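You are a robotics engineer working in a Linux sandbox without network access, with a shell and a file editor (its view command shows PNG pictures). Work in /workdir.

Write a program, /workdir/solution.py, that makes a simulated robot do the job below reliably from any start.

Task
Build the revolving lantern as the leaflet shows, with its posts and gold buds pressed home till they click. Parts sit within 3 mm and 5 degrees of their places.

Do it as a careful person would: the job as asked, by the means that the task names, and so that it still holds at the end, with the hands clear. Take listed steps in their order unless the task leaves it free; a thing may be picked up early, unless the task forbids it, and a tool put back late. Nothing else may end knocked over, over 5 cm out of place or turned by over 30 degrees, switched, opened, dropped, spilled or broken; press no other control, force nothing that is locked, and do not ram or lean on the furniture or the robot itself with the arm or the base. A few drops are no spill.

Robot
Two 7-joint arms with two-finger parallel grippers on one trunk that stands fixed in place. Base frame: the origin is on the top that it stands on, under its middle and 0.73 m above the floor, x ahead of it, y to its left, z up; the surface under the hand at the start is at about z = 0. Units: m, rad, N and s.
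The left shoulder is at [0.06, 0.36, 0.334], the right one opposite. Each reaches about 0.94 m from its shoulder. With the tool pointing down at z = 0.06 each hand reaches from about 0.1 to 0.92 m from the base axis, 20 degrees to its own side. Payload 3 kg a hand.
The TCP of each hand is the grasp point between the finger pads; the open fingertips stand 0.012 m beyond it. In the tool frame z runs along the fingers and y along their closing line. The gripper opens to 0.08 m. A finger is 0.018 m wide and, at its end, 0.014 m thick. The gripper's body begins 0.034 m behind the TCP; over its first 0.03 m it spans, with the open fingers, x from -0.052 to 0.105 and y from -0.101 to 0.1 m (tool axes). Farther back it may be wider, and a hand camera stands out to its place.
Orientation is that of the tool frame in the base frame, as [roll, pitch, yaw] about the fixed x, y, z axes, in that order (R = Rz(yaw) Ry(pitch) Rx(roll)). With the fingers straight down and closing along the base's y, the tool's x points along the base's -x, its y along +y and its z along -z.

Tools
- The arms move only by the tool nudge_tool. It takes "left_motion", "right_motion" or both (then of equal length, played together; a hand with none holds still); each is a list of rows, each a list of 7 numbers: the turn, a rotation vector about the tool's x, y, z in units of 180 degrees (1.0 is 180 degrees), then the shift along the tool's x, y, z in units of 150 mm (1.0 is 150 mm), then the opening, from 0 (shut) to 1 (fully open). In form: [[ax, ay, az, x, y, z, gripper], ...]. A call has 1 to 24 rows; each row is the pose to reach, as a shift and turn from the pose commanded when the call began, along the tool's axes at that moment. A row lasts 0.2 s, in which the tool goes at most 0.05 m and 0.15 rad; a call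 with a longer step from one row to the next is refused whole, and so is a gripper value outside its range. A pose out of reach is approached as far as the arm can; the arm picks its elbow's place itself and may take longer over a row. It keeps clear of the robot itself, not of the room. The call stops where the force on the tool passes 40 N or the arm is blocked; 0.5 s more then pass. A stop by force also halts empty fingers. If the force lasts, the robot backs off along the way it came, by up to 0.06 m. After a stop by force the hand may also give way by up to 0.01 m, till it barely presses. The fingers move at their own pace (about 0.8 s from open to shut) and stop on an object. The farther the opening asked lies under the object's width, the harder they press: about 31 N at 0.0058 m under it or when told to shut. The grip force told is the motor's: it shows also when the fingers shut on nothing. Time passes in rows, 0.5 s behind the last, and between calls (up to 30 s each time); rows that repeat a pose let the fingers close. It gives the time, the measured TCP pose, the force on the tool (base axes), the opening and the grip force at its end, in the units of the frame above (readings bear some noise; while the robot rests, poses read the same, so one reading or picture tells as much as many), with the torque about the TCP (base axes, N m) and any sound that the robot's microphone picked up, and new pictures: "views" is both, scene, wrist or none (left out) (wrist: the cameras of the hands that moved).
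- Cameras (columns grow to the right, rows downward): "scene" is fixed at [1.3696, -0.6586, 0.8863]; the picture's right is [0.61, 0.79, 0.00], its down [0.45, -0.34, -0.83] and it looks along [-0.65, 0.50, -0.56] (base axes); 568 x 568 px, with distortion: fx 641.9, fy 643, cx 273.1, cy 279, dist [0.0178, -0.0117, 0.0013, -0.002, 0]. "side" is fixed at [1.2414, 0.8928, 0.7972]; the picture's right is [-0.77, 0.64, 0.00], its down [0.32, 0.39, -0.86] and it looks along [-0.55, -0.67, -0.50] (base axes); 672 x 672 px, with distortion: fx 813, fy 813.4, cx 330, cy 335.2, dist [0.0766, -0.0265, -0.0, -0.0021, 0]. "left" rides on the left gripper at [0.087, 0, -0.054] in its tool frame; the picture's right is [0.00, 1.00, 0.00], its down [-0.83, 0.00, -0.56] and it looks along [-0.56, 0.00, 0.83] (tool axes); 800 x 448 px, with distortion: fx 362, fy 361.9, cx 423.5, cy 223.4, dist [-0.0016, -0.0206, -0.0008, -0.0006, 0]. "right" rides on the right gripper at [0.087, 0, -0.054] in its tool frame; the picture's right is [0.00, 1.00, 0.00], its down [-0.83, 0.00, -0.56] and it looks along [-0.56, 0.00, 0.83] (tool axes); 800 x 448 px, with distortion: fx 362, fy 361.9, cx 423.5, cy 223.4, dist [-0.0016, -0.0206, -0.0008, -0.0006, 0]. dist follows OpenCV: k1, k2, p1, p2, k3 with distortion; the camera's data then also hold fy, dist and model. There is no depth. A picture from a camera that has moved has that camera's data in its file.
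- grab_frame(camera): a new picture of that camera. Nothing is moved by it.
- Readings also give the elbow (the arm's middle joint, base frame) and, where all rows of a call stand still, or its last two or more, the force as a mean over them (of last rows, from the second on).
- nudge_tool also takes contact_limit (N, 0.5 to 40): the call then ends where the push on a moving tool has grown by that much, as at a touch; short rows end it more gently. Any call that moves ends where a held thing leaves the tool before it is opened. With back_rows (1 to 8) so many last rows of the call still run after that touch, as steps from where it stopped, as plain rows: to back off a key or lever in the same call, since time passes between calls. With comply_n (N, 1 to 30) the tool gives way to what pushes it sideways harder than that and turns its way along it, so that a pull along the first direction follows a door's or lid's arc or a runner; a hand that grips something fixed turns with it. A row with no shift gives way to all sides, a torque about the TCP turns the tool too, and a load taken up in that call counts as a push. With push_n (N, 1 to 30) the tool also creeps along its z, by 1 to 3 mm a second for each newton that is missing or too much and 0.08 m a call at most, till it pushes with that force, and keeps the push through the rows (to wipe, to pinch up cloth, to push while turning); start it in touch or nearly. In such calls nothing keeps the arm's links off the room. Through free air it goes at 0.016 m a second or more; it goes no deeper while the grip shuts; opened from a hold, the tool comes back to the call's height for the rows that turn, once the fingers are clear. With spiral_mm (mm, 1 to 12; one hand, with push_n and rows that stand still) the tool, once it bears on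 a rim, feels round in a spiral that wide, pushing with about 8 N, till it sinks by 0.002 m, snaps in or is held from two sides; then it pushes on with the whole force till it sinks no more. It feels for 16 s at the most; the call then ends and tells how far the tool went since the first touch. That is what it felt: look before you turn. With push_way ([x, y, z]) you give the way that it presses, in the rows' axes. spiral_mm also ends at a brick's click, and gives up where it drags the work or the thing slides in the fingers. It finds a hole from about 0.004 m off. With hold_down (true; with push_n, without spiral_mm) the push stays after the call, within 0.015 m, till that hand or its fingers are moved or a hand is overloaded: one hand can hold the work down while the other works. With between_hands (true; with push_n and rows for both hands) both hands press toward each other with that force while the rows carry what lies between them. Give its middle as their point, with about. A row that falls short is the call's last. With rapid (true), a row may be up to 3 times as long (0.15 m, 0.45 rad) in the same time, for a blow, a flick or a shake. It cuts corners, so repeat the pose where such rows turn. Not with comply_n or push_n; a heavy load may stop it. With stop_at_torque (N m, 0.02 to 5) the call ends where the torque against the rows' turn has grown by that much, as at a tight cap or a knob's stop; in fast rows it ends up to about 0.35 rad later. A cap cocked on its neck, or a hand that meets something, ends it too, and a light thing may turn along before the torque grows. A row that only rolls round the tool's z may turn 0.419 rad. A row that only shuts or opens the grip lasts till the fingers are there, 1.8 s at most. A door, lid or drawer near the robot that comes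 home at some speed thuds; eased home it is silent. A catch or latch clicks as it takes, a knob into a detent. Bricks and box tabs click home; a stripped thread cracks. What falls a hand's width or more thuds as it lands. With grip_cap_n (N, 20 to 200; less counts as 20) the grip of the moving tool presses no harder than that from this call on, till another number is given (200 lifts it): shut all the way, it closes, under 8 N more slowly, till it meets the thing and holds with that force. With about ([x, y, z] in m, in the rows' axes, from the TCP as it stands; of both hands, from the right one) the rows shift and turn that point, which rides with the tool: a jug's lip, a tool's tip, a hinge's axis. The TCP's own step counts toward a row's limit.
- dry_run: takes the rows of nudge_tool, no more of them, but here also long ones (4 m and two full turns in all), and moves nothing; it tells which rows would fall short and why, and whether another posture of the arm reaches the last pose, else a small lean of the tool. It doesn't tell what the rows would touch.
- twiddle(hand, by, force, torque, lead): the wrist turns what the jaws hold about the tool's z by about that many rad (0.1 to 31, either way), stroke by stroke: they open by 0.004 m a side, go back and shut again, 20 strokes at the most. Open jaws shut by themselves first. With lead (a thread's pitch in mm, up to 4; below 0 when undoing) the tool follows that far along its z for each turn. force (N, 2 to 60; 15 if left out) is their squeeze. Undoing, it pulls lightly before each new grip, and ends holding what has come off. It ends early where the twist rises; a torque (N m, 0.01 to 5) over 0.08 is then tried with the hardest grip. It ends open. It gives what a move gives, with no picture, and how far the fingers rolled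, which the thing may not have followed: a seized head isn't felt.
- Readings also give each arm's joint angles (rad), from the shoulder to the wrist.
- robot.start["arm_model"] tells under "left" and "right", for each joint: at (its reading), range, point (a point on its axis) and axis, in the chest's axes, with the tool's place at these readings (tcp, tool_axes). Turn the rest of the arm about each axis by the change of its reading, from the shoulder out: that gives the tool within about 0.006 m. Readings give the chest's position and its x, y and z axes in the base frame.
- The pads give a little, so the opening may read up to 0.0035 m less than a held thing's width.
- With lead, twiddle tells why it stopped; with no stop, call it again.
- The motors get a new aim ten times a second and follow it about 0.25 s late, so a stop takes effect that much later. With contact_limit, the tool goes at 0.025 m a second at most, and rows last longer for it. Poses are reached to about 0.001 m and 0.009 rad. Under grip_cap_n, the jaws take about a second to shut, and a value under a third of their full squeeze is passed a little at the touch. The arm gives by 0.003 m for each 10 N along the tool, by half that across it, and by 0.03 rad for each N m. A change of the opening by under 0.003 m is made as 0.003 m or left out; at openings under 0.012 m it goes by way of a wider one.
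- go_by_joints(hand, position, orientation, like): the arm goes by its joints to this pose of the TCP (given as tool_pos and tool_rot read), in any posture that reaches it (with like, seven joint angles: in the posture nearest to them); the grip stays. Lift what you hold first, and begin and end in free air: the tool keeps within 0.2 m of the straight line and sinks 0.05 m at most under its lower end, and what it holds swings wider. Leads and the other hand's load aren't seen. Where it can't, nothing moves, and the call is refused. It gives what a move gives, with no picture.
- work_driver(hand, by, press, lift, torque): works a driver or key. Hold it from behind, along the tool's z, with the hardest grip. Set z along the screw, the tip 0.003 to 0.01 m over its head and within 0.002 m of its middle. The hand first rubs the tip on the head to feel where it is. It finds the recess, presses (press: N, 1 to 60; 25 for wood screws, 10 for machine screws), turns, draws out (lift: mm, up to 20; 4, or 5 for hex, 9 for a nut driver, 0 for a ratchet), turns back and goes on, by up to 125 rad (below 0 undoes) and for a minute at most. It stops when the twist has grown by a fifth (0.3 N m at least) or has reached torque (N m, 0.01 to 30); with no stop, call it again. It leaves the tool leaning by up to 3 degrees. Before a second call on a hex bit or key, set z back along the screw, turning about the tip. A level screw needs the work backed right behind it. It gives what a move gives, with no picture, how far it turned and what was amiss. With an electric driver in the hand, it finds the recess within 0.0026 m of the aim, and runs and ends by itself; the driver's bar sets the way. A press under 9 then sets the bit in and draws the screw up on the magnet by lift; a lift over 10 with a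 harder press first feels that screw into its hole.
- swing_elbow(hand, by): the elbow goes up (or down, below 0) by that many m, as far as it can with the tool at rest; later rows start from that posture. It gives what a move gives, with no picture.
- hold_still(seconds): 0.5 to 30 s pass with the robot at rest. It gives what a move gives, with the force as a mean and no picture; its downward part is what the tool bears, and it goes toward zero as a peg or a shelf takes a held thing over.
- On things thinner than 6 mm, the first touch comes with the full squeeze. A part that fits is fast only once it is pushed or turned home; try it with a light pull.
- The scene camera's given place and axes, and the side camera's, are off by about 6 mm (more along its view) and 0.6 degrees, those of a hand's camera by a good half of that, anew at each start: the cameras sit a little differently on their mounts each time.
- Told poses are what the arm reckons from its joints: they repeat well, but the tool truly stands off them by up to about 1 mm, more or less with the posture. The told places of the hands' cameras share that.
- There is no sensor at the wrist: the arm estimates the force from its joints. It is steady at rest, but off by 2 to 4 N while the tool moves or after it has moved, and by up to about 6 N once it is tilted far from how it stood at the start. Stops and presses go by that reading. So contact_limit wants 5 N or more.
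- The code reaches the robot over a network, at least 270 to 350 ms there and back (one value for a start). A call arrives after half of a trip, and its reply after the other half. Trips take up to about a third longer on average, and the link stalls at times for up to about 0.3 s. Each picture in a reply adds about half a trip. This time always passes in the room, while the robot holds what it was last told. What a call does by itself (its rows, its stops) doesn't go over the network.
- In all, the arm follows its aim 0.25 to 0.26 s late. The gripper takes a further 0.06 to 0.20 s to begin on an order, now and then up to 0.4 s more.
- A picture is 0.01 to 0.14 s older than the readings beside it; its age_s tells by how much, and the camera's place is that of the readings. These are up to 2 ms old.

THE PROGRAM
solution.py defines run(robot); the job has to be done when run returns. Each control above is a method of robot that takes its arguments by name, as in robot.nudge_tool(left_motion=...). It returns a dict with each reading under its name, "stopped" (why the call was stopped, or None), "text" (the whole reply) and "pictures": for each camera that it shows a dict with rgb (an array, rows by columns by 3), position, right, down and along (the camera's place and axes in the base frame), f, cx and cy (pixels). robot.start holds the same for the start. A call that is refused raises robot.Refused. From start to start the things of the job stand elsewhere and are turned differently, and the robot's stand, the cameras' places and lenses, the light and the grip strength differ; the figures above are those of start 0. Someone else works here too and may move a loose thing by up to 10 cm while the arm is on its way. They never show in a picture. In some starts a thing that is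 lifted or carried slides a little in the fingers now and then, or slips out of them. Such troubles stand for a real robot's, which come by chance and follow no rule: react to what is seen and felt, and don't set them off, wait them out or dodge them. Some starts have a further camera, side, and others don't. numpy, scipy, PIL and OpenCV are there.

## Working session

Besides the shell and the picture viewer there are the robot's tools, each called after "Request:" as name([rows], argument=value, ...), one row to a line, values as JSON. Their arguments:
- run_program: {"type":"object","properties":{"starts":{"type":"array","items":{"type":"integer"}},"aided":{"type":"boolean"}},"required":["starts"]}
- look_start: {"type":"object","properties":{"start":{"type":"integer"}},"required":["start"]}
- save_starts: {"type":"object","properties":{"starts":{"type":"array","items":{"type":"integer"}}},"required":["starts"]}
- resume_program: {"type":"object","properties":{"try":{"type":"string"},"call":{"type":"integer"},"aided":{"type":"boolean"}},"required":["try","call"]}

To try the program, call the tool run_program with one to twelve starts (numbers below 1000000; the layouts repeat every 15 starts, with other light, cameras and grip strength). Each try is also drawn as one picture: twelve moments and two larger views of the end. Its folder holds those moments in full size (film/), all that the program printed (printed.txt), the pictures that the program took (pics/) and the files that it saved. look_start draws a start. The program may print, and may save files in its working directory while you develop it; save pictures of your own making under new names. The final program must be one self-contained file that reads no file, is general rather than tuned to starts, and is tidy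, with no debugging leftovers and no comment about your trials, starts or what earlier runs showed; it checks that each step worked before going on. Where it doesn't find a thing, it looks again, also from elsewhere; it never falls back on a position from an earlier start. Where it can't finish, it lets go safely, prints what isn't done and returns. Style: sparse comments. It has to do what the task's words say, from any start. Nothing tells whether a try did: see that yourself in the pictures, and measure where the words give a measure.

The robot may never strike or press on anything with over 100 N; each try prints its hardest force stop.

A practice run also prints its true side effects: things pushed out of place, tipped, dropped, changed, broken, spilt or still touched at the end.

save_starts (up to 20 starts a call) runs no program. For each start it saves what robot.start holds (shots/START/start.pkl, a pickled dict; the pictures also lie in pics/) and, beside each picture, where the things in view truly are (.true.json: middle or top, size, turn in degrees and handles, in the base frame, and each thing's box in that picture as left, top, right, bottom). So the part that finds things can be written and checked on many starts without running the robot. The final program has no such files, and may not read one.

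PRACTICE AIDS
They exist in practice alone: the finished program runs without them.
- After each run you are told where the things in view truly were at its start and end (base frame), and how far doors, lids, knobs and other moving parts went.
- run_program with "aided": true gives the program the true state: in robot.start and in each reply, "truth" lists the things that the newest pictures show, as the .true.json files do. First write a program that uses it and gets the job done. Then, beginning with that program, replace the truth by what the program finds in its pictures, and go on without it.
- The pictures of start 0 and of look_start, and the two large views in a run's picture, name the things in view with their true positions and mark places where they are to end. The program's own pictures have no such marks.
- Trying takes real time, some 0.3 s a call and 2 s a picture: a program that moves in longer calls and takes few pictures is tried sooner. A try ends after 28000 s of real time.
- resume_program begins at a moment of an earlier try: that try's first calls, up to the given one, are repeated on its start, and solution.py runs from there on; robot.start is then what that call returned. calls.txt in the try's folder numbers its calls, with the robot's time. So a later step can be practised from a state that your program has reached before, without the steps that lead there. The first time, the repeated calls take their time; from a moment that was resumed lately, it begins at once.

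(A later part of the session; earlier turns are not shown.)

View /workdir/dev/a.png

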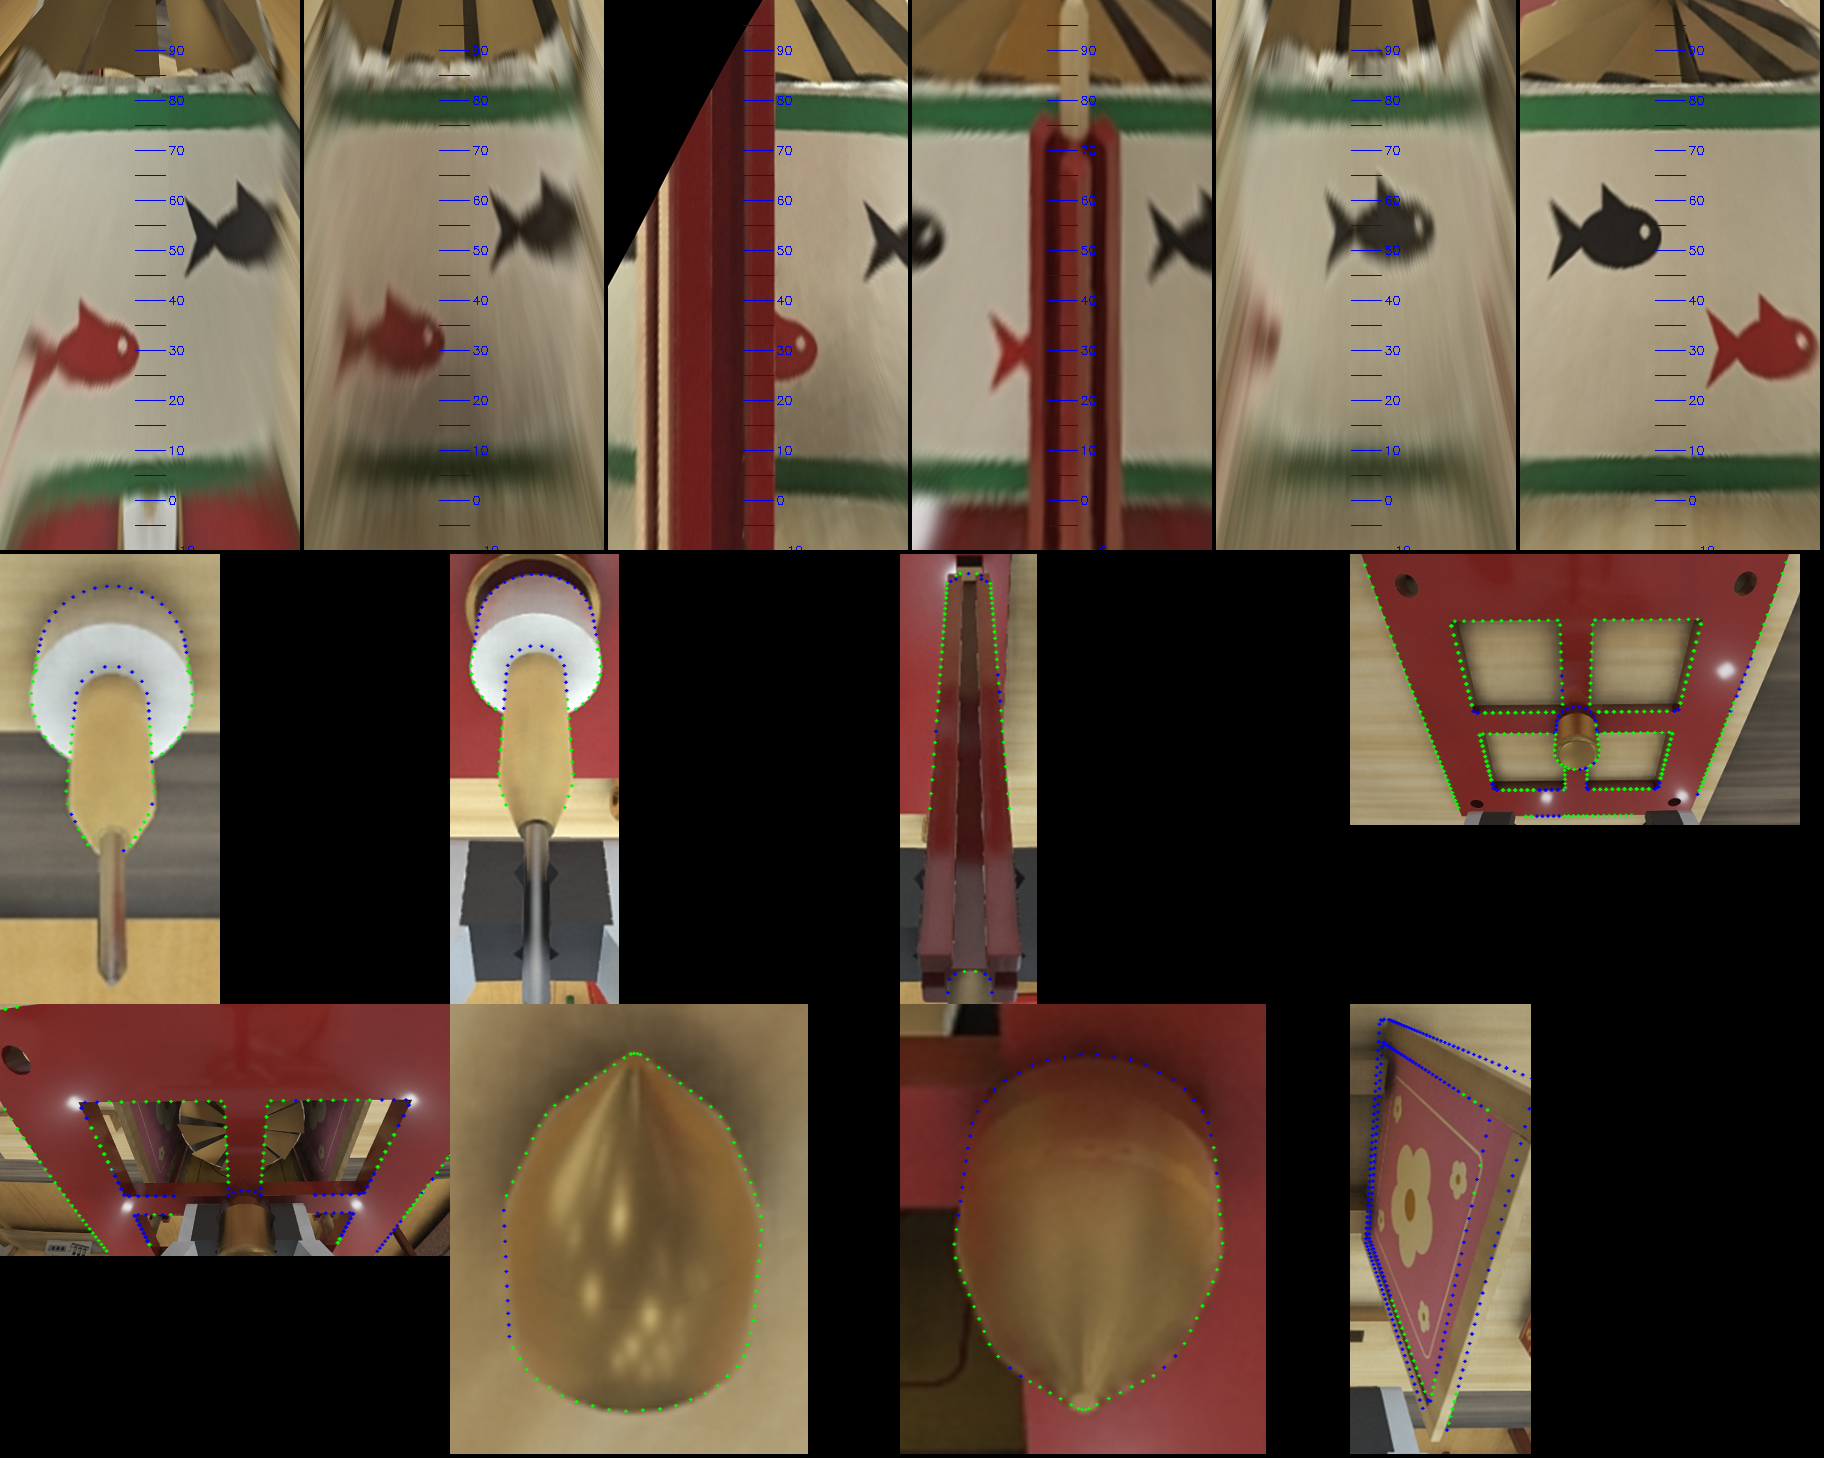

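```bash
cd /workdir && ls dev dev/src && cat dev/src/a_core.py dev/src/b_kin.py
```

```text
dev:
a.png
b.png
build.sh
c1_l.npy
c1_r.npy
cal.pkl
cal0.py
cal1.py
cols.pkl
e1.py
e2.py
e3.py
e4.py
e5.py
full.py
lib0.py
lib1.py
m1.py
m2.py
m3.py
meas.py
mont.py
off.py
p0.py
p1.py
p2.py
p3.py
p4.py
p5.py
src
sv.py
t1.py
t2.py
t3.py
t4.py
t5.py
t6.py

dev/src:
a_core.py
b_kin.py
c_shapes.py
d_sight.py
"""Builds the revolving lantern: posts, lamp, drum, screens, top frame, buds."""
import itertools

import cv2
import numpy as np
from scipy import ndimage
from scipy.optimize import least_squares
from scipy.spatial.transform import Rotation

X, Y, Z = np.eye(3)
DEG = np.pi / 180
CORNERS = np.array([[-1, 1], [1, 1], [1, -1], [-1, -1]])


class Trouble(Exception):
    """A step did not work."""


# ---------------------------------------------------------------- geometry

def unit(v):
    v = np.asarray(v, float)
    return v / np.maximum(np.linalg.norm(v, axis=-1, keepdims=True), 1e-12)


def rot(v):
    return cv2.Rodrigues(np.asarray(v, float))[0]


def rotvec(R):
    return Rotation.from_matrix(R[:3, :3]).as_rotvec()


def pose(p=(0, 0, 0), R=None):
    T = np.eye(4)
    T[:3, 3] = p
    if R is not None:
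        T[:3, :3] = R[:3, :3]
    return T


def spin(v):
    return pose(R=rot(v))


def upright(p, yaw=0.0):
    return pose(p, rot(Z * yaw))


def pointing(p, axis):
    """A pose at p whose z lies along axis."""
    axis = unit(axis)
    side = np.cross(Z, axis)
    return pose(p, rot(unit(side) * np.arctan2(np.linalg.norm(side), axis[2])))


def inv(T):
    return pose(-T[:3, :3].T @ T[:3, 3], T[:3, :3].T)


def carry(T, points):
    return np.asarray(points, float) @ T[:3, :3].T + T[:3, 3]


def shifted(T, d):
    return pose(T[:3, 3] + d, T)


def at(T):
    return T[:3, 3]


def yaw_of(T):
    return np.arctan2(T[1, 0], T[0, 0])


def tilt_of(T):
    return np.arccos(np.clip(T[2, 2], -1, 1))


def gap(a, b):
    return np.linalg.norm(np.asarray(a)[:2] - np.asarray(b)[:2])


def wrap(angle, period=2 * np.pi):
    return (angle + period / 2) % period - period / 2


def hand_pose(p, yaw=0.0, pitch=0.0, roll=0.0):
    """Fingers down; at yaw 0 the camera is on the robot's side, and pitch raises it."""
    return pose(p, rot(Z * yaw) @ rot(Y * pitch) @ rot(X * roll) @ np.diag([-1.0, 1, -1]))


# ---------------------------------------------------------------- arm model

def box(x, y, z):
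    """Centre and half sizes from three ranges in mm; a single number means plus and minus."""
    spans = np.array([(-r, r) if np.isscalar(r) else r for r in (x, y, z)]) / 1000
    return np.array([spans.mean(1), (spans[:, 1] - spans[:, 0]) / 2])


def box_corners(boxes):
    signs = np.array(list(itertools.product((-1, 1), repeat=3)))
    return (boxes[:, None, 0] + boxes[:, None, 1] * signs).reshape(-1, 3)


def box_distance(boxes, points):
    if not len(points):
        return np.inf
    d = np.abs(points[:, None] - boxes[:, 0]) - boxes[:, 1]
    return (np.linalg.norm(np.maximum(d, 0), axis=2) + np.minimum(d.max(2), 0)).min()


HAND_BOXES = np.array([
    box(21, 102, (-64, -34)), box(32, 102, (-126, -64)),
    box((-52, -20), 22, (-86, -36)), box((70, 106), 18, (-80, -36)), box((30, 85), 10, (-110, -65)),
    box(46, 46, (-165, -100)), box(42, 92, (-160, -110))])


def finger_boxes(opening):
    w = opening * 500
    return np.array([box(half, sorted((s * w, s * (w + thick))), z) for s in (-1, 1)
                     for half, thick, z in ((9, 14, (0, 12)), (9, 18, (-12, 0)), (11, 26, (-34, -12)))])


class Kinematics:
    """Forward and inverse kinematics of one arm, for many postures at once."""

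    def __init__(self, model, chest):
        self.ref = np.array(model['at'])
        self.low, self.high = np.array(model['range']).T
        self.points = carry(chest, model['point'])
        self.axes = unit(model['axis']) @ chest[:3, :3].T
        self.tool = chest @ pose(model['tcp'], Rotation.from_matrix(np.array(model['tool_axes']).T).as_matrix())
        self.cross = np.array([np.cross(np.eye(3), a) for a in self.axes])

    def forward(self, q):
        """Tool poses, joint points and joint axes."""
        q = np.atleast_2d(q) - self.ref
        T = np.tile(np.eye(4), (len(q), 1, 1))
        points, axes = [], []
        for p, a, K, angle in zip(self.points, self.axes, self.cross, q.T[:, :, None, None]):
            points.append(T[:, :3, :3] @ p + T[:, :3, 3])
            axes.append(T[:, :3, :3] @ a)
            R = np.eye(3) + np.sin(angle) * K + (1 - np.cos(angle)) * (K @ K)
            T[:, :3, 3] = points[-1] - T[:, :3, :3] @ R @ p
            T[:, :3, :3] = T[:, :3, :3] @ R
        return T @ self.tool, np.stack(points, 1), np.stack(axes, 1)

    def strain(self, q):
        """Cost of a posture and its gradient: elbow up, wrist straight, away from the limits."""
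        weight = np.array([0.0, 0.0, 0.5, 0.0, 0.05, 0.0, 0.02])
        off = q - (self.low + self.high) / 2
        over = np.sign(off) * np.maximum(np.abs(off) - (self.high - self.low) / 2 + 0.6, 0)
        return (weight * off ** 2 + 4 * over ** 2).sum(-1), 2 * weight * off + 8 * over

    def inverse(self, targets, seeds, relax=True, rounds=40):
        """Postures for the targets, and whether each one got there well inside the limits."""
        q = np.array(seeds, float)
        for k in range(rounds + 1):
            T, points, axes = self.forward(q)
            turn = Rotation.from_matrix(targets[:, :3, :3] @ T[:, :3, :3].transpose(0, 2, 1)).as_rotvec()
            error = np.c_[targets[:, :3, 3] - T[:, :3, 3], 0.3 * turn]
            if k == rounds:
                break
            J = np.concatenate([np.cross(axes, T[:, None, :3, 3] - points), 0.3 * axes], 2)
            solve = J @ np.linalg.inv(J.transpose(0, 2, 1) @ J + 2e-4 * np.eye(6))
            drift = -0.25 * self.strain(q)[1] * (relax and k < rounds - 6)
            step = drift + np.einsum('nij,nj->ni', solve, error - np.einsum('nij,ni->nj', J, drift))
            step /= np.maximum(np.abs(step).max(1, keepdims=True) / 0.4, 1)
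            q = np.clip(q + step, self.low + 0.05, self.high - 0.05)
        inside = (np.minimum(q - self.low, self.high - q) > 0.16).all(1) & (q[:, 3] > 0.6)
        return q, inside & (np.linalg.norm(error, axis=1) < 5e-4)

    def postures(self, target, near):
        """Postures that reach a pose, the best first."""
        wrists = [(0.0, -2.4), (0.0, -0.8), (0.0, 0.8), (1.4, -2.0), (-1.4, -2.0), (1.4, 0.4), (-1.4, 0.4)]
        reach = at(target) - self.points[0]
        swing = np.arctan2(reach[1], reach[0]) * np.sign(self.axes[0, 2])
        seeds = [near] + [[swing, 0.2, 0.0, 2.1, roll, 1.0, twist] for roll, twist in wrists]
        q, good = self.inverse(np.tile(target, (len(seeds), 1, 1)), seeds)
        q = q[good & (np.abs(q[:, 2]) < 1.3) & (np.abs(q[:, 0] - swing) < 1.4)]
        q = q[np.argsort(self.strain(q)[0] + 0.03 * ((q - near) ** 2).sum(1))]
        return [p for k, p in enumerate(q) if all(np.abs(p - other).max() > 0.3 for other in q[:k])]

    def balls(self, q):
        """Balls round the wrist and forearm: centres (n, k, 3) and radii (k)."""
        T, points, axes = self.forward(q)
        elbow, wrist, along = points[:, 3], points[:, 5], T[:, :3, 2]
        centres = [T[:, :3, 3] - d * along for d in (0.175, 0.215)]
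        centres += [wrist + s * axes[:, 5] for s in (-0.075, 0.0, 0.075)]
        centres += [wrist + s * (elbow - wrist) for s in (0.2, 0.4, 0.6, 0.8, 1.0)]
        return np.stack(centres, 1), np.array([52, 55, 62, 60, 62, 80, 78, 75, 75, 85]) / 1000
```

```bash
cd /workdir && cat dev/src/c_shapes.py dev/src/d_sight.py dev/off.py dev/sv.py dev/build.sh
```

```text
# ---------------------------------------------------------------- shapes

RED, MAROON, PINK, YELLOW, GOLD, WOOD, WHITE, GREEN, DARK, PLAIN = range(10)


class Solid:
    """A convex body of one colour, made of stacked polygons."""

    def __init__(self, colour, rings):
        self.colour, self.rings = colour, rings
        ahead = np.roll(rings, -1, 1)
        sides = unit(np.cross(ahead[:-1] - rings[:-1], rings[1:] - rings[:-1]))
        cap = np.broadcast_to(Z, rings[:1].shape)
        faces = np.r_[-cap, sides, cap]
        self.normals = np.r_[[-Z, Z], sides.reshape(-1, 3)]
        self.offsets = (self.normals * np.r_[rings[[0, -1], 0], rings[:-1].reshape(-1, 3)]).sum(1)
        # Each edge: its two ends and the normals of its two faces.
        self.edges = np.r_[np.stack([rings, ahead, faces[:-1], faces[1:]], 2),
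                           np.stack([rings[:-1], rings[1:], np.roll(sides, 1, 1), sides], 2)].reshape(-1, 4, 3)


def block(colour, x, y, z):
    centre, half = box(x, y, z)
    return Solid(colour, np.array([[centre + half * (i, j, k) for i, j in CORNERS[::-1]] for k in (-1, 1)]))


def rod(colour, profile, centre=(0, 0), sides=20):
    """A round body from (radius, height) pairs in mm."""
    angle = np.linspace(0, 2 * np.pi, sides, endpoint=False)
    circle = np.c_[np.cos(angle), np.sin(angle)] * (1 + (np.pi / sides) ** 2 / 4)
    return Solid(colour, np.array([np.c_[centre + r * circle, np.full(sides, z)] for r, z in profile]) / 1000)


class Shape:
    """Solids joined into one part, with points along their edges and over their skin."""

    def __init__(self, solids, spacing=0.004, skin=0.007):
        self.colours = np.array([s.colour for s in solids])
        self.normals = np.concatenate([s.normals for s in solids])
        self.offsets = np.concatenate([s.offsets for s in solids])
        self.first = np.cumsum([0] + [len(s.offsets) for s in solids[:-1]])
        spans = np.array([(s.rings.min((0, 1)), s.rings.max((0, 1))) for s in solids])
        self.boxes = np.stack([spans.mean(1), (spans[:, 1] - spans[:, 0]) / 2], 1)
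        low, high = spans[:, 0].min(0), spans[:, 1].max(0)
        self.middle, self.radius = (low + high) / 2, np.linalg.norm(high - low) / 2

        edges = np.concatenate([s.edges for s in solids])
        owner = np.repeat(np.arange(len(solids)), [len(s.edges) for s in solids])
        run = edges[:, 1] - edges[:, 0]
        count = np.ceil(np.linalg.norm(run, axis=1) / spacing).astype(int)
        index = np.repeat(np.arange(len(edges)), count)
        share = np.concatenate([(np.arange(n) + 0.5) / n for n in count])
        self.points = edges[index, 0] + share[:, None] * run[index]
        self.runs, self.faces, self.owner = (run / count[:, None])[index], edges[index, 2:], owner[index]

        grid = np.stack(np.meshgrid(*[np.linspace(a, b, int((b - a) / skin) + 2) for a, b in zip(low, high)]), -1)
        grid = grid.reshape(-1, 3)
        depth = np.maximum.reduceat(grid @ self.normals.T - self.offsets, self.first, 1).min(1)
        cloud = np.r_[edges[:, 0], self.points, grid[(depth < 1e-4) & (depth > -skin)]]
        self.cloud = cloud[np.unique(np.round(cloud / skin * 1.5), axis=0, return_index=True)[1]]

    def cast(self, origin, rays):
        """Distance along each ray to the first solid that it meets, and that solid's number."""
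        slope = rays @ self.normals.T
        reach = (self.offsets - self.normals @ origin) / np.where(slope == 0, 1e-12, slope)
        enter = np.maximum.reduceat(np.where(slope < 0, reach, -np.inf), self.first, 1)
        leave = np.minimum.reduceat(np.where(slope >= 0, reach, np.inf), self.first, 1)
        enter[(enter > leave) | (enter < 0)] = np.inf
        return enter.min(1), enter.argmin(1)


class Thing:
    def __init__(self, name, shape, place=None):
        self.name, self.shape, self.pose = name, shape, place

    def placed(self, place):
        return Thing(self.name, self.shape, place)

    @property
    def middle(self):
        return carry(self.pose, self.shape.middle)

    @property
    def cloud(self):
        return carry(self.pose, self.shape.cloud)


def screen_shape(colour):
    return Shape([block(WOOD, 63.5, 2, (0, 140)), block(colour, 54.5, 2.03, (9, 131))])


# The kit, in mm. Each part's origin is the middle of its underside; the base's is that of its top.
PITCH = 0.068
BASE = Shape([block(RED, 85, 85, (-0.2, 0)), block(PLAIN, 85, 85, (-20, -0.2)), rod(PLAIN, [(22, 0), (22, 8)])]
             + [block(DARK, (x - 5.2, x + 5.2), (y - 5.2, y + 5.2), (-1, 0.03)) for x, y in CORNERS * 68],
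             spacing=0.003)
POST = Shape([block(MAROON, 5, 5, (0, 14)), block(MAROON, 4, 4, (14, 154)),
              rod(WOOD, [(3.5, 154), (3.5, 171), (2, 176)], sides=12)]
             + [block(MAROON, sorted((2.75 * x, 8 * x)), sorted((2.75 * y, 8 * y)), (14, 154)) for x, y in CORNERS])
SCREENS = {'yellow': screen_shape(YELLOW), 'pink': screen_shape(PINK)}
LAMP = Shape([rod(WHITE, [(18, 0), (18, 24)]), rod(GOLD, [(8, 24), (8, 66), (4.5, 78)], sides=16),
              rod(PLAIN, [(2, 78), (2, 112)], sides=8)])
DRUM = Shape([rod(PLAIN, [(46, 0), (46, 77)], sides=32), rod(GREEN, [(46.05, 0), (46.05, 6)], sides=32),
              rod(GREEN, [(46.05, 69), (46.05, 75)], sides=32), rod(GOLD, [(45.5, 77), (45.5, 80)]),
              rod(PLAIN, [(8, 80), (8, 105)], sides=12)], spacing=0.006)
FRAME_BARS = [(82, span) for span in ((-82, -54), 7, (54, 82))]
FRAME = Shape([block(colour, *spans, z) for bar in FRAME_BARS for spans in (bar, bar[::-1])
               for colour, z in ((PLAIN, (0, 7.8)), (RED, (7.8, 8)))]
              + [rod(PLAIN, [(4.4, 7), (4.4, 8.03)], c, sides=12) for c in CORNERS * 68]
              + [rod(GOLD, [(10.5, 8), (10.5, 32), (9, 34)])])
BUD = Shape([rod(GOLD, [(9.5, 0), (11, 1.5), (11, 14), (8, 22), (0.7, 30)], sides=16)], spacing=0.002, skin=0.005)


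# ---------------------------------------------------------------- pictures

# Ranges of log(red / green), log(green / blue) and log(red), each relative to the tray's wood.
TINTS = {RED: ((0.55, 3), (-1.2, 0.3), (-3, 0.5)), MAROON: ((0.2, 3), (-0.17, 0.22), (-4, -0.05)),
         PINK: ((0.22, 0.56), (-1, -0.25), (-1, 1)), YELLOW: ((-0.1, 0.4), (0.35, 2), (-1.2, 1)),
         GOLD: ((-0.05, 0.42), (0.1, 0.6), (-1.1, 1)), WOOD: ((-0.1, 0.22), (-0.11, 0.24), (-0.6, 1)),
         WHITE: ((-0.3, -0.03), (-0.6, -0.15), (-0.4, 1)), GREEN: ((-3, -0.14), (-0.4, 0.6), (-3, -0.2)),
         DARK: ((-1, 3), (-2, 1), (-5, -0.85))}


class Camera:
    """A hand camera: where it sits on the tool, and its colour balance."""

    def __init__(self, picture, tool):
        axes = np.array([picture['right'], picture['down'], picture['along']]).T
        self.mount = inv(tool) @ pose(picture['position'], Rotation.from_matrix(axes).as_matrix())
        self.focus = np.array([picture['f'], picture.get('fy', picture['f'])])
        self.centre = np.array([picture['cx'], picture['cy']])
        self.dist = np.array(picture.get('dist', np.zeros(5)), float)
        self.size = np.array(picture['rgb'].shape[1::-1])
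        self.tray = np.array([190.0, 170.0, 120.0])


class View:
    """One picture with the pose it was taken from."""

    def __init__(self, camera, rgb, tool, opening):
        self.camera, self.rgb, self.tool = camera, rgb, tool
        self.fingers = finger_boxes(opening)

    @property
    def pose(self):
        return self.tool @ self.camera.mount

    def project(self, points):
        """Pixels of points; those outside the picture get a negative column."""
        local = carry(inv(self.pose), points)
        x, y = np.moveaxis(local[..., :2] / np.maximum(local[..., 2:], 1e-6), -1, 0).clip(-3, 3)
        k1, k2, p1, p2, k3 = self.camera.dist
        r = np.minimum(x * x + y * y, 2.5)
        bend = 1 + r * (k1 + r * (k2 + r * k3))
        flat = np.stack([x * bend + 2 * p1 * x * y + p2 * (r + 2 * x * x),
                         y * bend + 2 * p2 * x * y + p1 * (r + 2 * y * y)], -1)
        return flat * self.camera.focus + self.camera.centre

    def shows(self, points, border=4):
        """Which points lie in the picture and clear of the fingers."""
        uv = self.project(points)
        good = ((uv > border) & (uv < self.camera.size - border)).all(-1)
        eye = at(self.camera.mount)
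        rays = carry(inv(self.tool), points) - eye
        good &= rays @ self.camera.mount[:3, 2] > 0.01
        for centre, half in self.fingers:
            a, b = [(centre + s * (half + 0.002) - eye) / np.where(rays == 0, 1e-9, rays) for s in (-1, 1)]
            enter, leave = np.minimum(a, b).max(-1), np.maximum(a, b).min(-1)
            good &= (enter > leave) | (leave < 0)
        return good

    def sample(self, uv):
        """Balanced colours at pixels; the tray is 1 in each channel."""
        uv = uv.astype(np.float32)
        soft = cv2.GaussianBlur(self.rgb.astype(np.float32), (0, 0), 0.7)
        return cv2.remap(soft, uv, None, cv2.INTER_LINEAR, borderMode=cv2.BORDER_REPLICATE) / self.camera.tray


def likeness(rgb, colour):
    """How well balanced colours match one of the kit's, from 0 to 1."""
    r, g, b = np.moveaxis(np.log(np.maximum(rgb, 0) + 0.02), -1, 0)
    match = 1.0
    for value, (low, high), soft in zip((r - g, g - b, r), TINTS[colour], (0.08, 0.1, 0.2)):
        match = match * np.clip(np.minimum(value - low, high - value) / soft + 0.5, 0, 1)
    return match


def first_hit(things, eye, rays):
    """Distance, colour, thing number and solid number of what each ray meets first."""
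    far, what = np.full(len(rays), np.inf), np.full((3, len(rays)), -1)
    for k, thing in enumerate(things):
        towards = thing.middle - eye
        near = np.flatnonzero(towards @ towards - (rays @ towards).clip(0) ** 2 < thing.shape.radius ** 2)
        if len(near):
            reach, solid = thing.shape.cast(carry(inv(thing.pose), eye), rays[near] @ thing.pose[:3, :3])
            first = reach < far[near]
            near, solid = near[first], solid[first]
            far[near], what[:, near] = reach[first], (thing.shape.colours[solid], np.full(len(near), k), solid)
    return far, *what


class Outline:
    """The colour edges of a thing that a view should show, and where the picture has them."""

    def __init__(self, thing, view, others=()):
        shape, eye = thing.shape, at(view.pose)
        self.view, self.body = view, thing.pose
        facing = np.einsum('nfi,ni->nf', shape.faces, carry(inv(thing.pose), eye) - shape.points) > 0
        sharp = np.einsum('ni,ni->n', shape.faces[:, 0], shape.faces[:, 1]) < 0.5
        use = np.where(sharp, facing.any(1), facing[:, 0] != facing[:, 1]) & (shape.colours[shape.owner] != PLAIN)
        use[use] = view.shows(carry(thing.pose, shape.points[use]))
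        points, runs = carry(thing.pose, shape.points[use]), shape.runs[use] @ thing.pose[:3, :3].T
        sight, far = unit(points - eye), np.linalg.norm(points - eye, axis=1)
        across, pixel = unit(np.cross(sight, runs)), 1 / view.camera.focus[0]
        hits = first_hit([thing, *others], eye, unit(np.r_[sight - 1.3 * pixel * across, sight + 1.3 * pixel * across]))
        reach, colour, which, solid = (h.reshape(2, -1) for h in hits)
        own = (which == 0) & (solid == shape.owner[use])
        good = (own[0] != own[1]) & (colour[0] != colour[1]) & (reach.min(0) > far - 0.012)
        self.points = shape.points[use][good]
        self.inner = shape.colours[shape.owner[use]][good]
        self.outer = np.where(own[0], colour[1], colour[0])[good]
        self.across = (across * np.where(own[0], 1, -1)[:, None])[good] @ thing.pose[:3, :3]
        self.runs = shape.runs[use][good]

    def measure(self, place, reach):
        """Finds each edge within reach pixels of where the pose puts it."""
        points = carry(place, self.points)
        uv = self.view.project(points)
        along = (self.view.project(carry(place, self.points + 0.1 * self.runs)) - uv) * 10
        self.length = np.linalg.norm(along, axis=1).clip(0, 12)
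        self.normal = unit(along[:, ::-1] * (1, -1))
        outward = self.view.project(carry(place, self.points + 1e-4 * self.across)) - uv
        self.normal *= np.sign((self.normal * outward).sum(1))[:, None]
        steps = np.arange(-reach - 2, reach + 2.01, 0.5)
        rgb = self.view.sample(uv[:, None] + steps[:, None] * self.normal[:, None])
        change = np.linalg.norm(rgb[:, 2:] - rgb[:, :-2], axis=2)[:, 2:-2]
        before, slope, after = change[:, :-2], change[:, 1:-1], change[:, 2:]
        gate = np.zeros_like(slope)
        for colour in np.unique(self.inner):
            match = likeness(rgb[self.inner == colour], colour)
            gate[self.inner == colour] = match[:, :-8] * (1 - match[:, 8:])
        score = gate * np.minimum(slope / 0.06, 1) * (slope >= before) * (slope > after)
        merit = score * np.sqrt(slope) * np.exp(-0.7 * (steps[4:-4] / reach) ** 2)
        best = np.arange(len(uv)), merit.argmax(1)
        bow = np.minimum(before[best] - 2 * slope[best] + after[best], -1e-6)
        offset = steps[4:-4][best[1]] + np.clip(0.25 * (before[best] - after[best]) / bow, -0.25, 0.25)
        self.found, self.trust = uv + offset[:, None] * self.normal, score[best]

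    def errors(self, place, slack):
        """Errors in pixels, their weights, the points, and the errors' change with a shift of each point."""
        points = carry(place, self.points)
        error = ((self.view.project(points) - self.found) * self.normal).sum(1)
        local = carry(inv(self.view.pose), points)
        pull = self.normal * self.view.camera.focus / local[:, 2:]
        pull = np.c_[pull, -(pull * local[:, :2]).sum(1) / local[:, 2]] @ self.view.pose[:3, :3].T
        agree = self.trust / (1 + (error / slack) ** 2) ** 2
        return error, agree * self.length, points, pull


def outlines(thing, views, others):
    return [o for o in (Outline(thing, view, others) for view in views) if len(o.points) > 3]


def support(lines, place):
    """The share of the expected edges that the pictures have."""
    if not lines:
        return 0.0
    for line in lines:
        line.measure(place, 2.5)
    return sum(line.errors(place, 2.5)[1].sum() for line in lines) / (sum(line.length.sum() for line in lines) + 20)


def fit(thing, views, others, spread, reaches=(10, 5, 2.5)):
    """The pose that fits the pictures, and its support.

    spread: how far the first guess may be off, as shifts along and turns about the base's axes."""
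    place, pivot = thing.pose, thing.shape.middle
    stiffness = np.diag(1 / np.asarray(spread, float) ** 2)
    lines = []
    for reach in reaches:
        lines = outlines(thing.placed(place), views, others)
        for line in lines:
            line.measure(place, reach)
        for slack in (reach, reach / 2, reach / 2) if lines else ():
            centre = carry(place, pivot)
            error, weight, points, pull = map(np.concatenate, zip(*(line.errors(place, slack) for line in lines)))
            J = np.c_[pull, np.cross(points - centre, pull)]
            strayed = np.r_[centre - thing.middle, rotvec(place @ inv(thing.pose))]
            weight = weight / 6
            step = -np.linalg.solve(J.T * weight @ J + stiffness, J.T @ (weight * error) + stiffness @ strayed)
            place = pose(centre + step[:3], rot(step[3:])) @ shifted(place, -centre)
    return place, support(lines, place)


def calibrate(camera, views, base):
    """Corrects the camera's mount from several views of the base; gives the base's pose and support."""
    place = base.pose
    stiffness = np.diag(1 / np.r_[[0.01] * 3, [0.02] * 3, [0.05] * 3, 0.004, 0.004, 0.1] ** 2)
    moved = np.zeros(12)
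    for reach in (24, 16, 8, 4, 2.5, 2.5):
        lines = outlines(base.placed(place), views, ())
        for line in lines:
            line.measure(place, reach)
        for slack in (reach, reach / 2, reach / 3) if lines else ():
            A, b = stiffness.copy(), stiffness @ moved
            for line in lines:
                error, weight, points, pull = line.errors(place, slack)
                seen = line.view.pose
                J = np.c_[-pull @ seen[:3, :3], -np.cross(points - at(seen), pull) @ seen[:3, :3],
                          pull, np.cross(points - at(place), pull)]
                A, b = A + J.T * weight @ J / 6, b + J.T @ (weight * error) / 6
            step = -np.linalg.solve(A, b)
            moved += step
            camera.mount = camera.mount @ pose(step[:3], rot(step[3:6]))
            place = pose(at(place) + step[6:9], rot(step[9:]) @ place[:3, :3])
    return place, support(lines, place)
import sys,os,time,pickle,glob; sys.path.insert(0,'/workdir/dev')
os.environ['OMP_NUM_THREADS']='1'
os.system('cd /workdir && cat dev/src/*.py > dev/full.py')
from full import *
from mont import mont
import sv
np.set_printoptions(precision=2,suppress=True,linewidth=200)
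def tool_of(p,r): return pose(p,Rotation.from_euler('xyz',r).as_matrix())
def survey(n,cal=False):
    st,o=sv.load(n)
    cams={s:Camera(st['pictures'][s],tool_of(st[s+'_tool_pos'],st[s+'_tool_rot'])) for s in ('left','right')}
    nom={s:c.mount for s,c in cams.items()}
    if cal:
        for s,(m,t) in pickle.load(open('/workdir/dev/cal.pkl','rb'))[n].items(): cams[s].mount,cams[s].tray=m,t
    V=[View(cams[v['side']],v['pic']['rgb'],pose(v['pos'],Camera(v['pic'],np.eye(4)).mount@inv(nom[v['side']])),0.08) for v in o]
    for v,w in zip(V,o): v.tag,v.side=w['tag'],w['side']
    by=[-0.045,0.055,-0.045,0.055,-0.045,0.055,0.105,-0.045,-0.045,0.105,0.055,0.055,0.055,0.055,-0.045][n]
    return st,cams,V,by
def truths(n):
    import json
    out=[]
    for f in glob.glob('/workdir/shots/%d/pics/*.true.json'%n):
        for t in json.load(open(f))['things']:
            if not any(t['name']==u['name'] and t['centre']==u['centre'] for u in out): out.append(t)
    return out
def draw(view,things,others=(),zoom=4,pad=12,size=None,reach=2.5):
    L=[Outline(t,view,[o for o in list(things)+list(others) if o is not t]) for t in things]
    uv=np.concatenate([view.project(t.cloud) for t in things]); lo=np.maximum(uv.min(0)-pad,0).astype(int); hi=np.minimum(uv.max(0)+pad,view.camera.size).astype(int)
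    if (hi-lo).min()<5: return np.zeros((size or 10,size or 10,3),np.uint8)
    if size: zoom=size/max(hi-lo)
    im=cv2.resize(np.ascontiguousarray(view.rgb[lo[1]:hi[1],lo[0]:hi[0],::-1]),None,fx=zoom,fy=zoom,interpolation=cv2.INTER_CUBIC)
    f=lambda p:tuple(np.round(((p-lo+.5)*zoom-.5)*8).astype(int).tolist())
    for l,t in zip(L,things):
        if len(l.points)<1: continue
        l.measure(t.pose,reach); e,w,P,_=l.errors(t.pose,2.5)
        for p,a in zip(view.project(P),w/np.maximum(l.length,1e-6)): cv2.circle(im,f(p),9,(0,255,0) if a>.4 else (255,0,0),-1,cv2.LINE_AA,3)
    return im

def true_things(n,by):
    out=[Thing('base',BASE,upright([0.475,by,0.04]))]
    for t in truths(n):
        c=np.array(t['centre']); y=t['yaw']*DEG; nm=t['name']
        if 'post' in nm: out.append(Thing('post',POST,upright(c-Z*0.088)))
        if 'screen' in nm: out.append(Thing(nm,SCREENS[nm.split()[0]],upright(c-Z*0.07)))
        if 'frame' in nm: out.append(Thing('frame',FRAME,upright(c-Z*0.017,y)))
        for k,S,h in (('lamp',LAMP,.056),('drum',DRUM,.0525),('bud',BUD,.015)):
            if k in nm:
                a=t['tilt']*DEG; d=rot(Z*(y-np.pi/2))@X
                if k=='drum': d=X
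                if k=='lamp' and a>1: d=-Y
                ax=Z*np.cos(a)+d*np.sin(a); out.append(Thing(k,S,pointing(c-h*ax,ax)))
    return out

def pic(f,side=None,opening=None,n=1):
    p=pickle.load(open('/workdir/runs/'+f+'.pkl','rb')); side=p.get('side',side)
    st=pickle.load(open('/workdir/shots/%d/start.pkl'%n,'rb'))
    c=Camera(st['pictures'][side],tool_of(st[side+'_tool_pos'],st[side+'_tool_rot'])); nom=c.mount
    c.mount,c.tray=pickle.load(open('/workdir/dev/cal.pkl','rb'))[n][side]
    return View(c,p['rgb'],pose(p['tool'][0],Camera(p,np.eye(4)).mount@inv(nom)),p.get('opening',opening or 0.08))
import sys,pickle,glob; sys.path.insert(0,'/workdir/dev')
from mont import mont
import cv2,numpy as np
def load(n):
    return pickle.load(open(glob.glob('/workdir/runs/00[89]_start%d/survey.pkl'%n)[0],'rb'))
if __name__=='__main__':
    st,o=load(int(sys.argv[1]))
    cv2.imwrite('/workdir/dev/a.png',mont([v['pic']['rgb'][:,:,::-1] for v in o],4,(480,269)))
#!/bin/sh
cd /workdir && cat dev/src/*.py > dev/full.py && cat dev/full.py "$@" > solution.py
```

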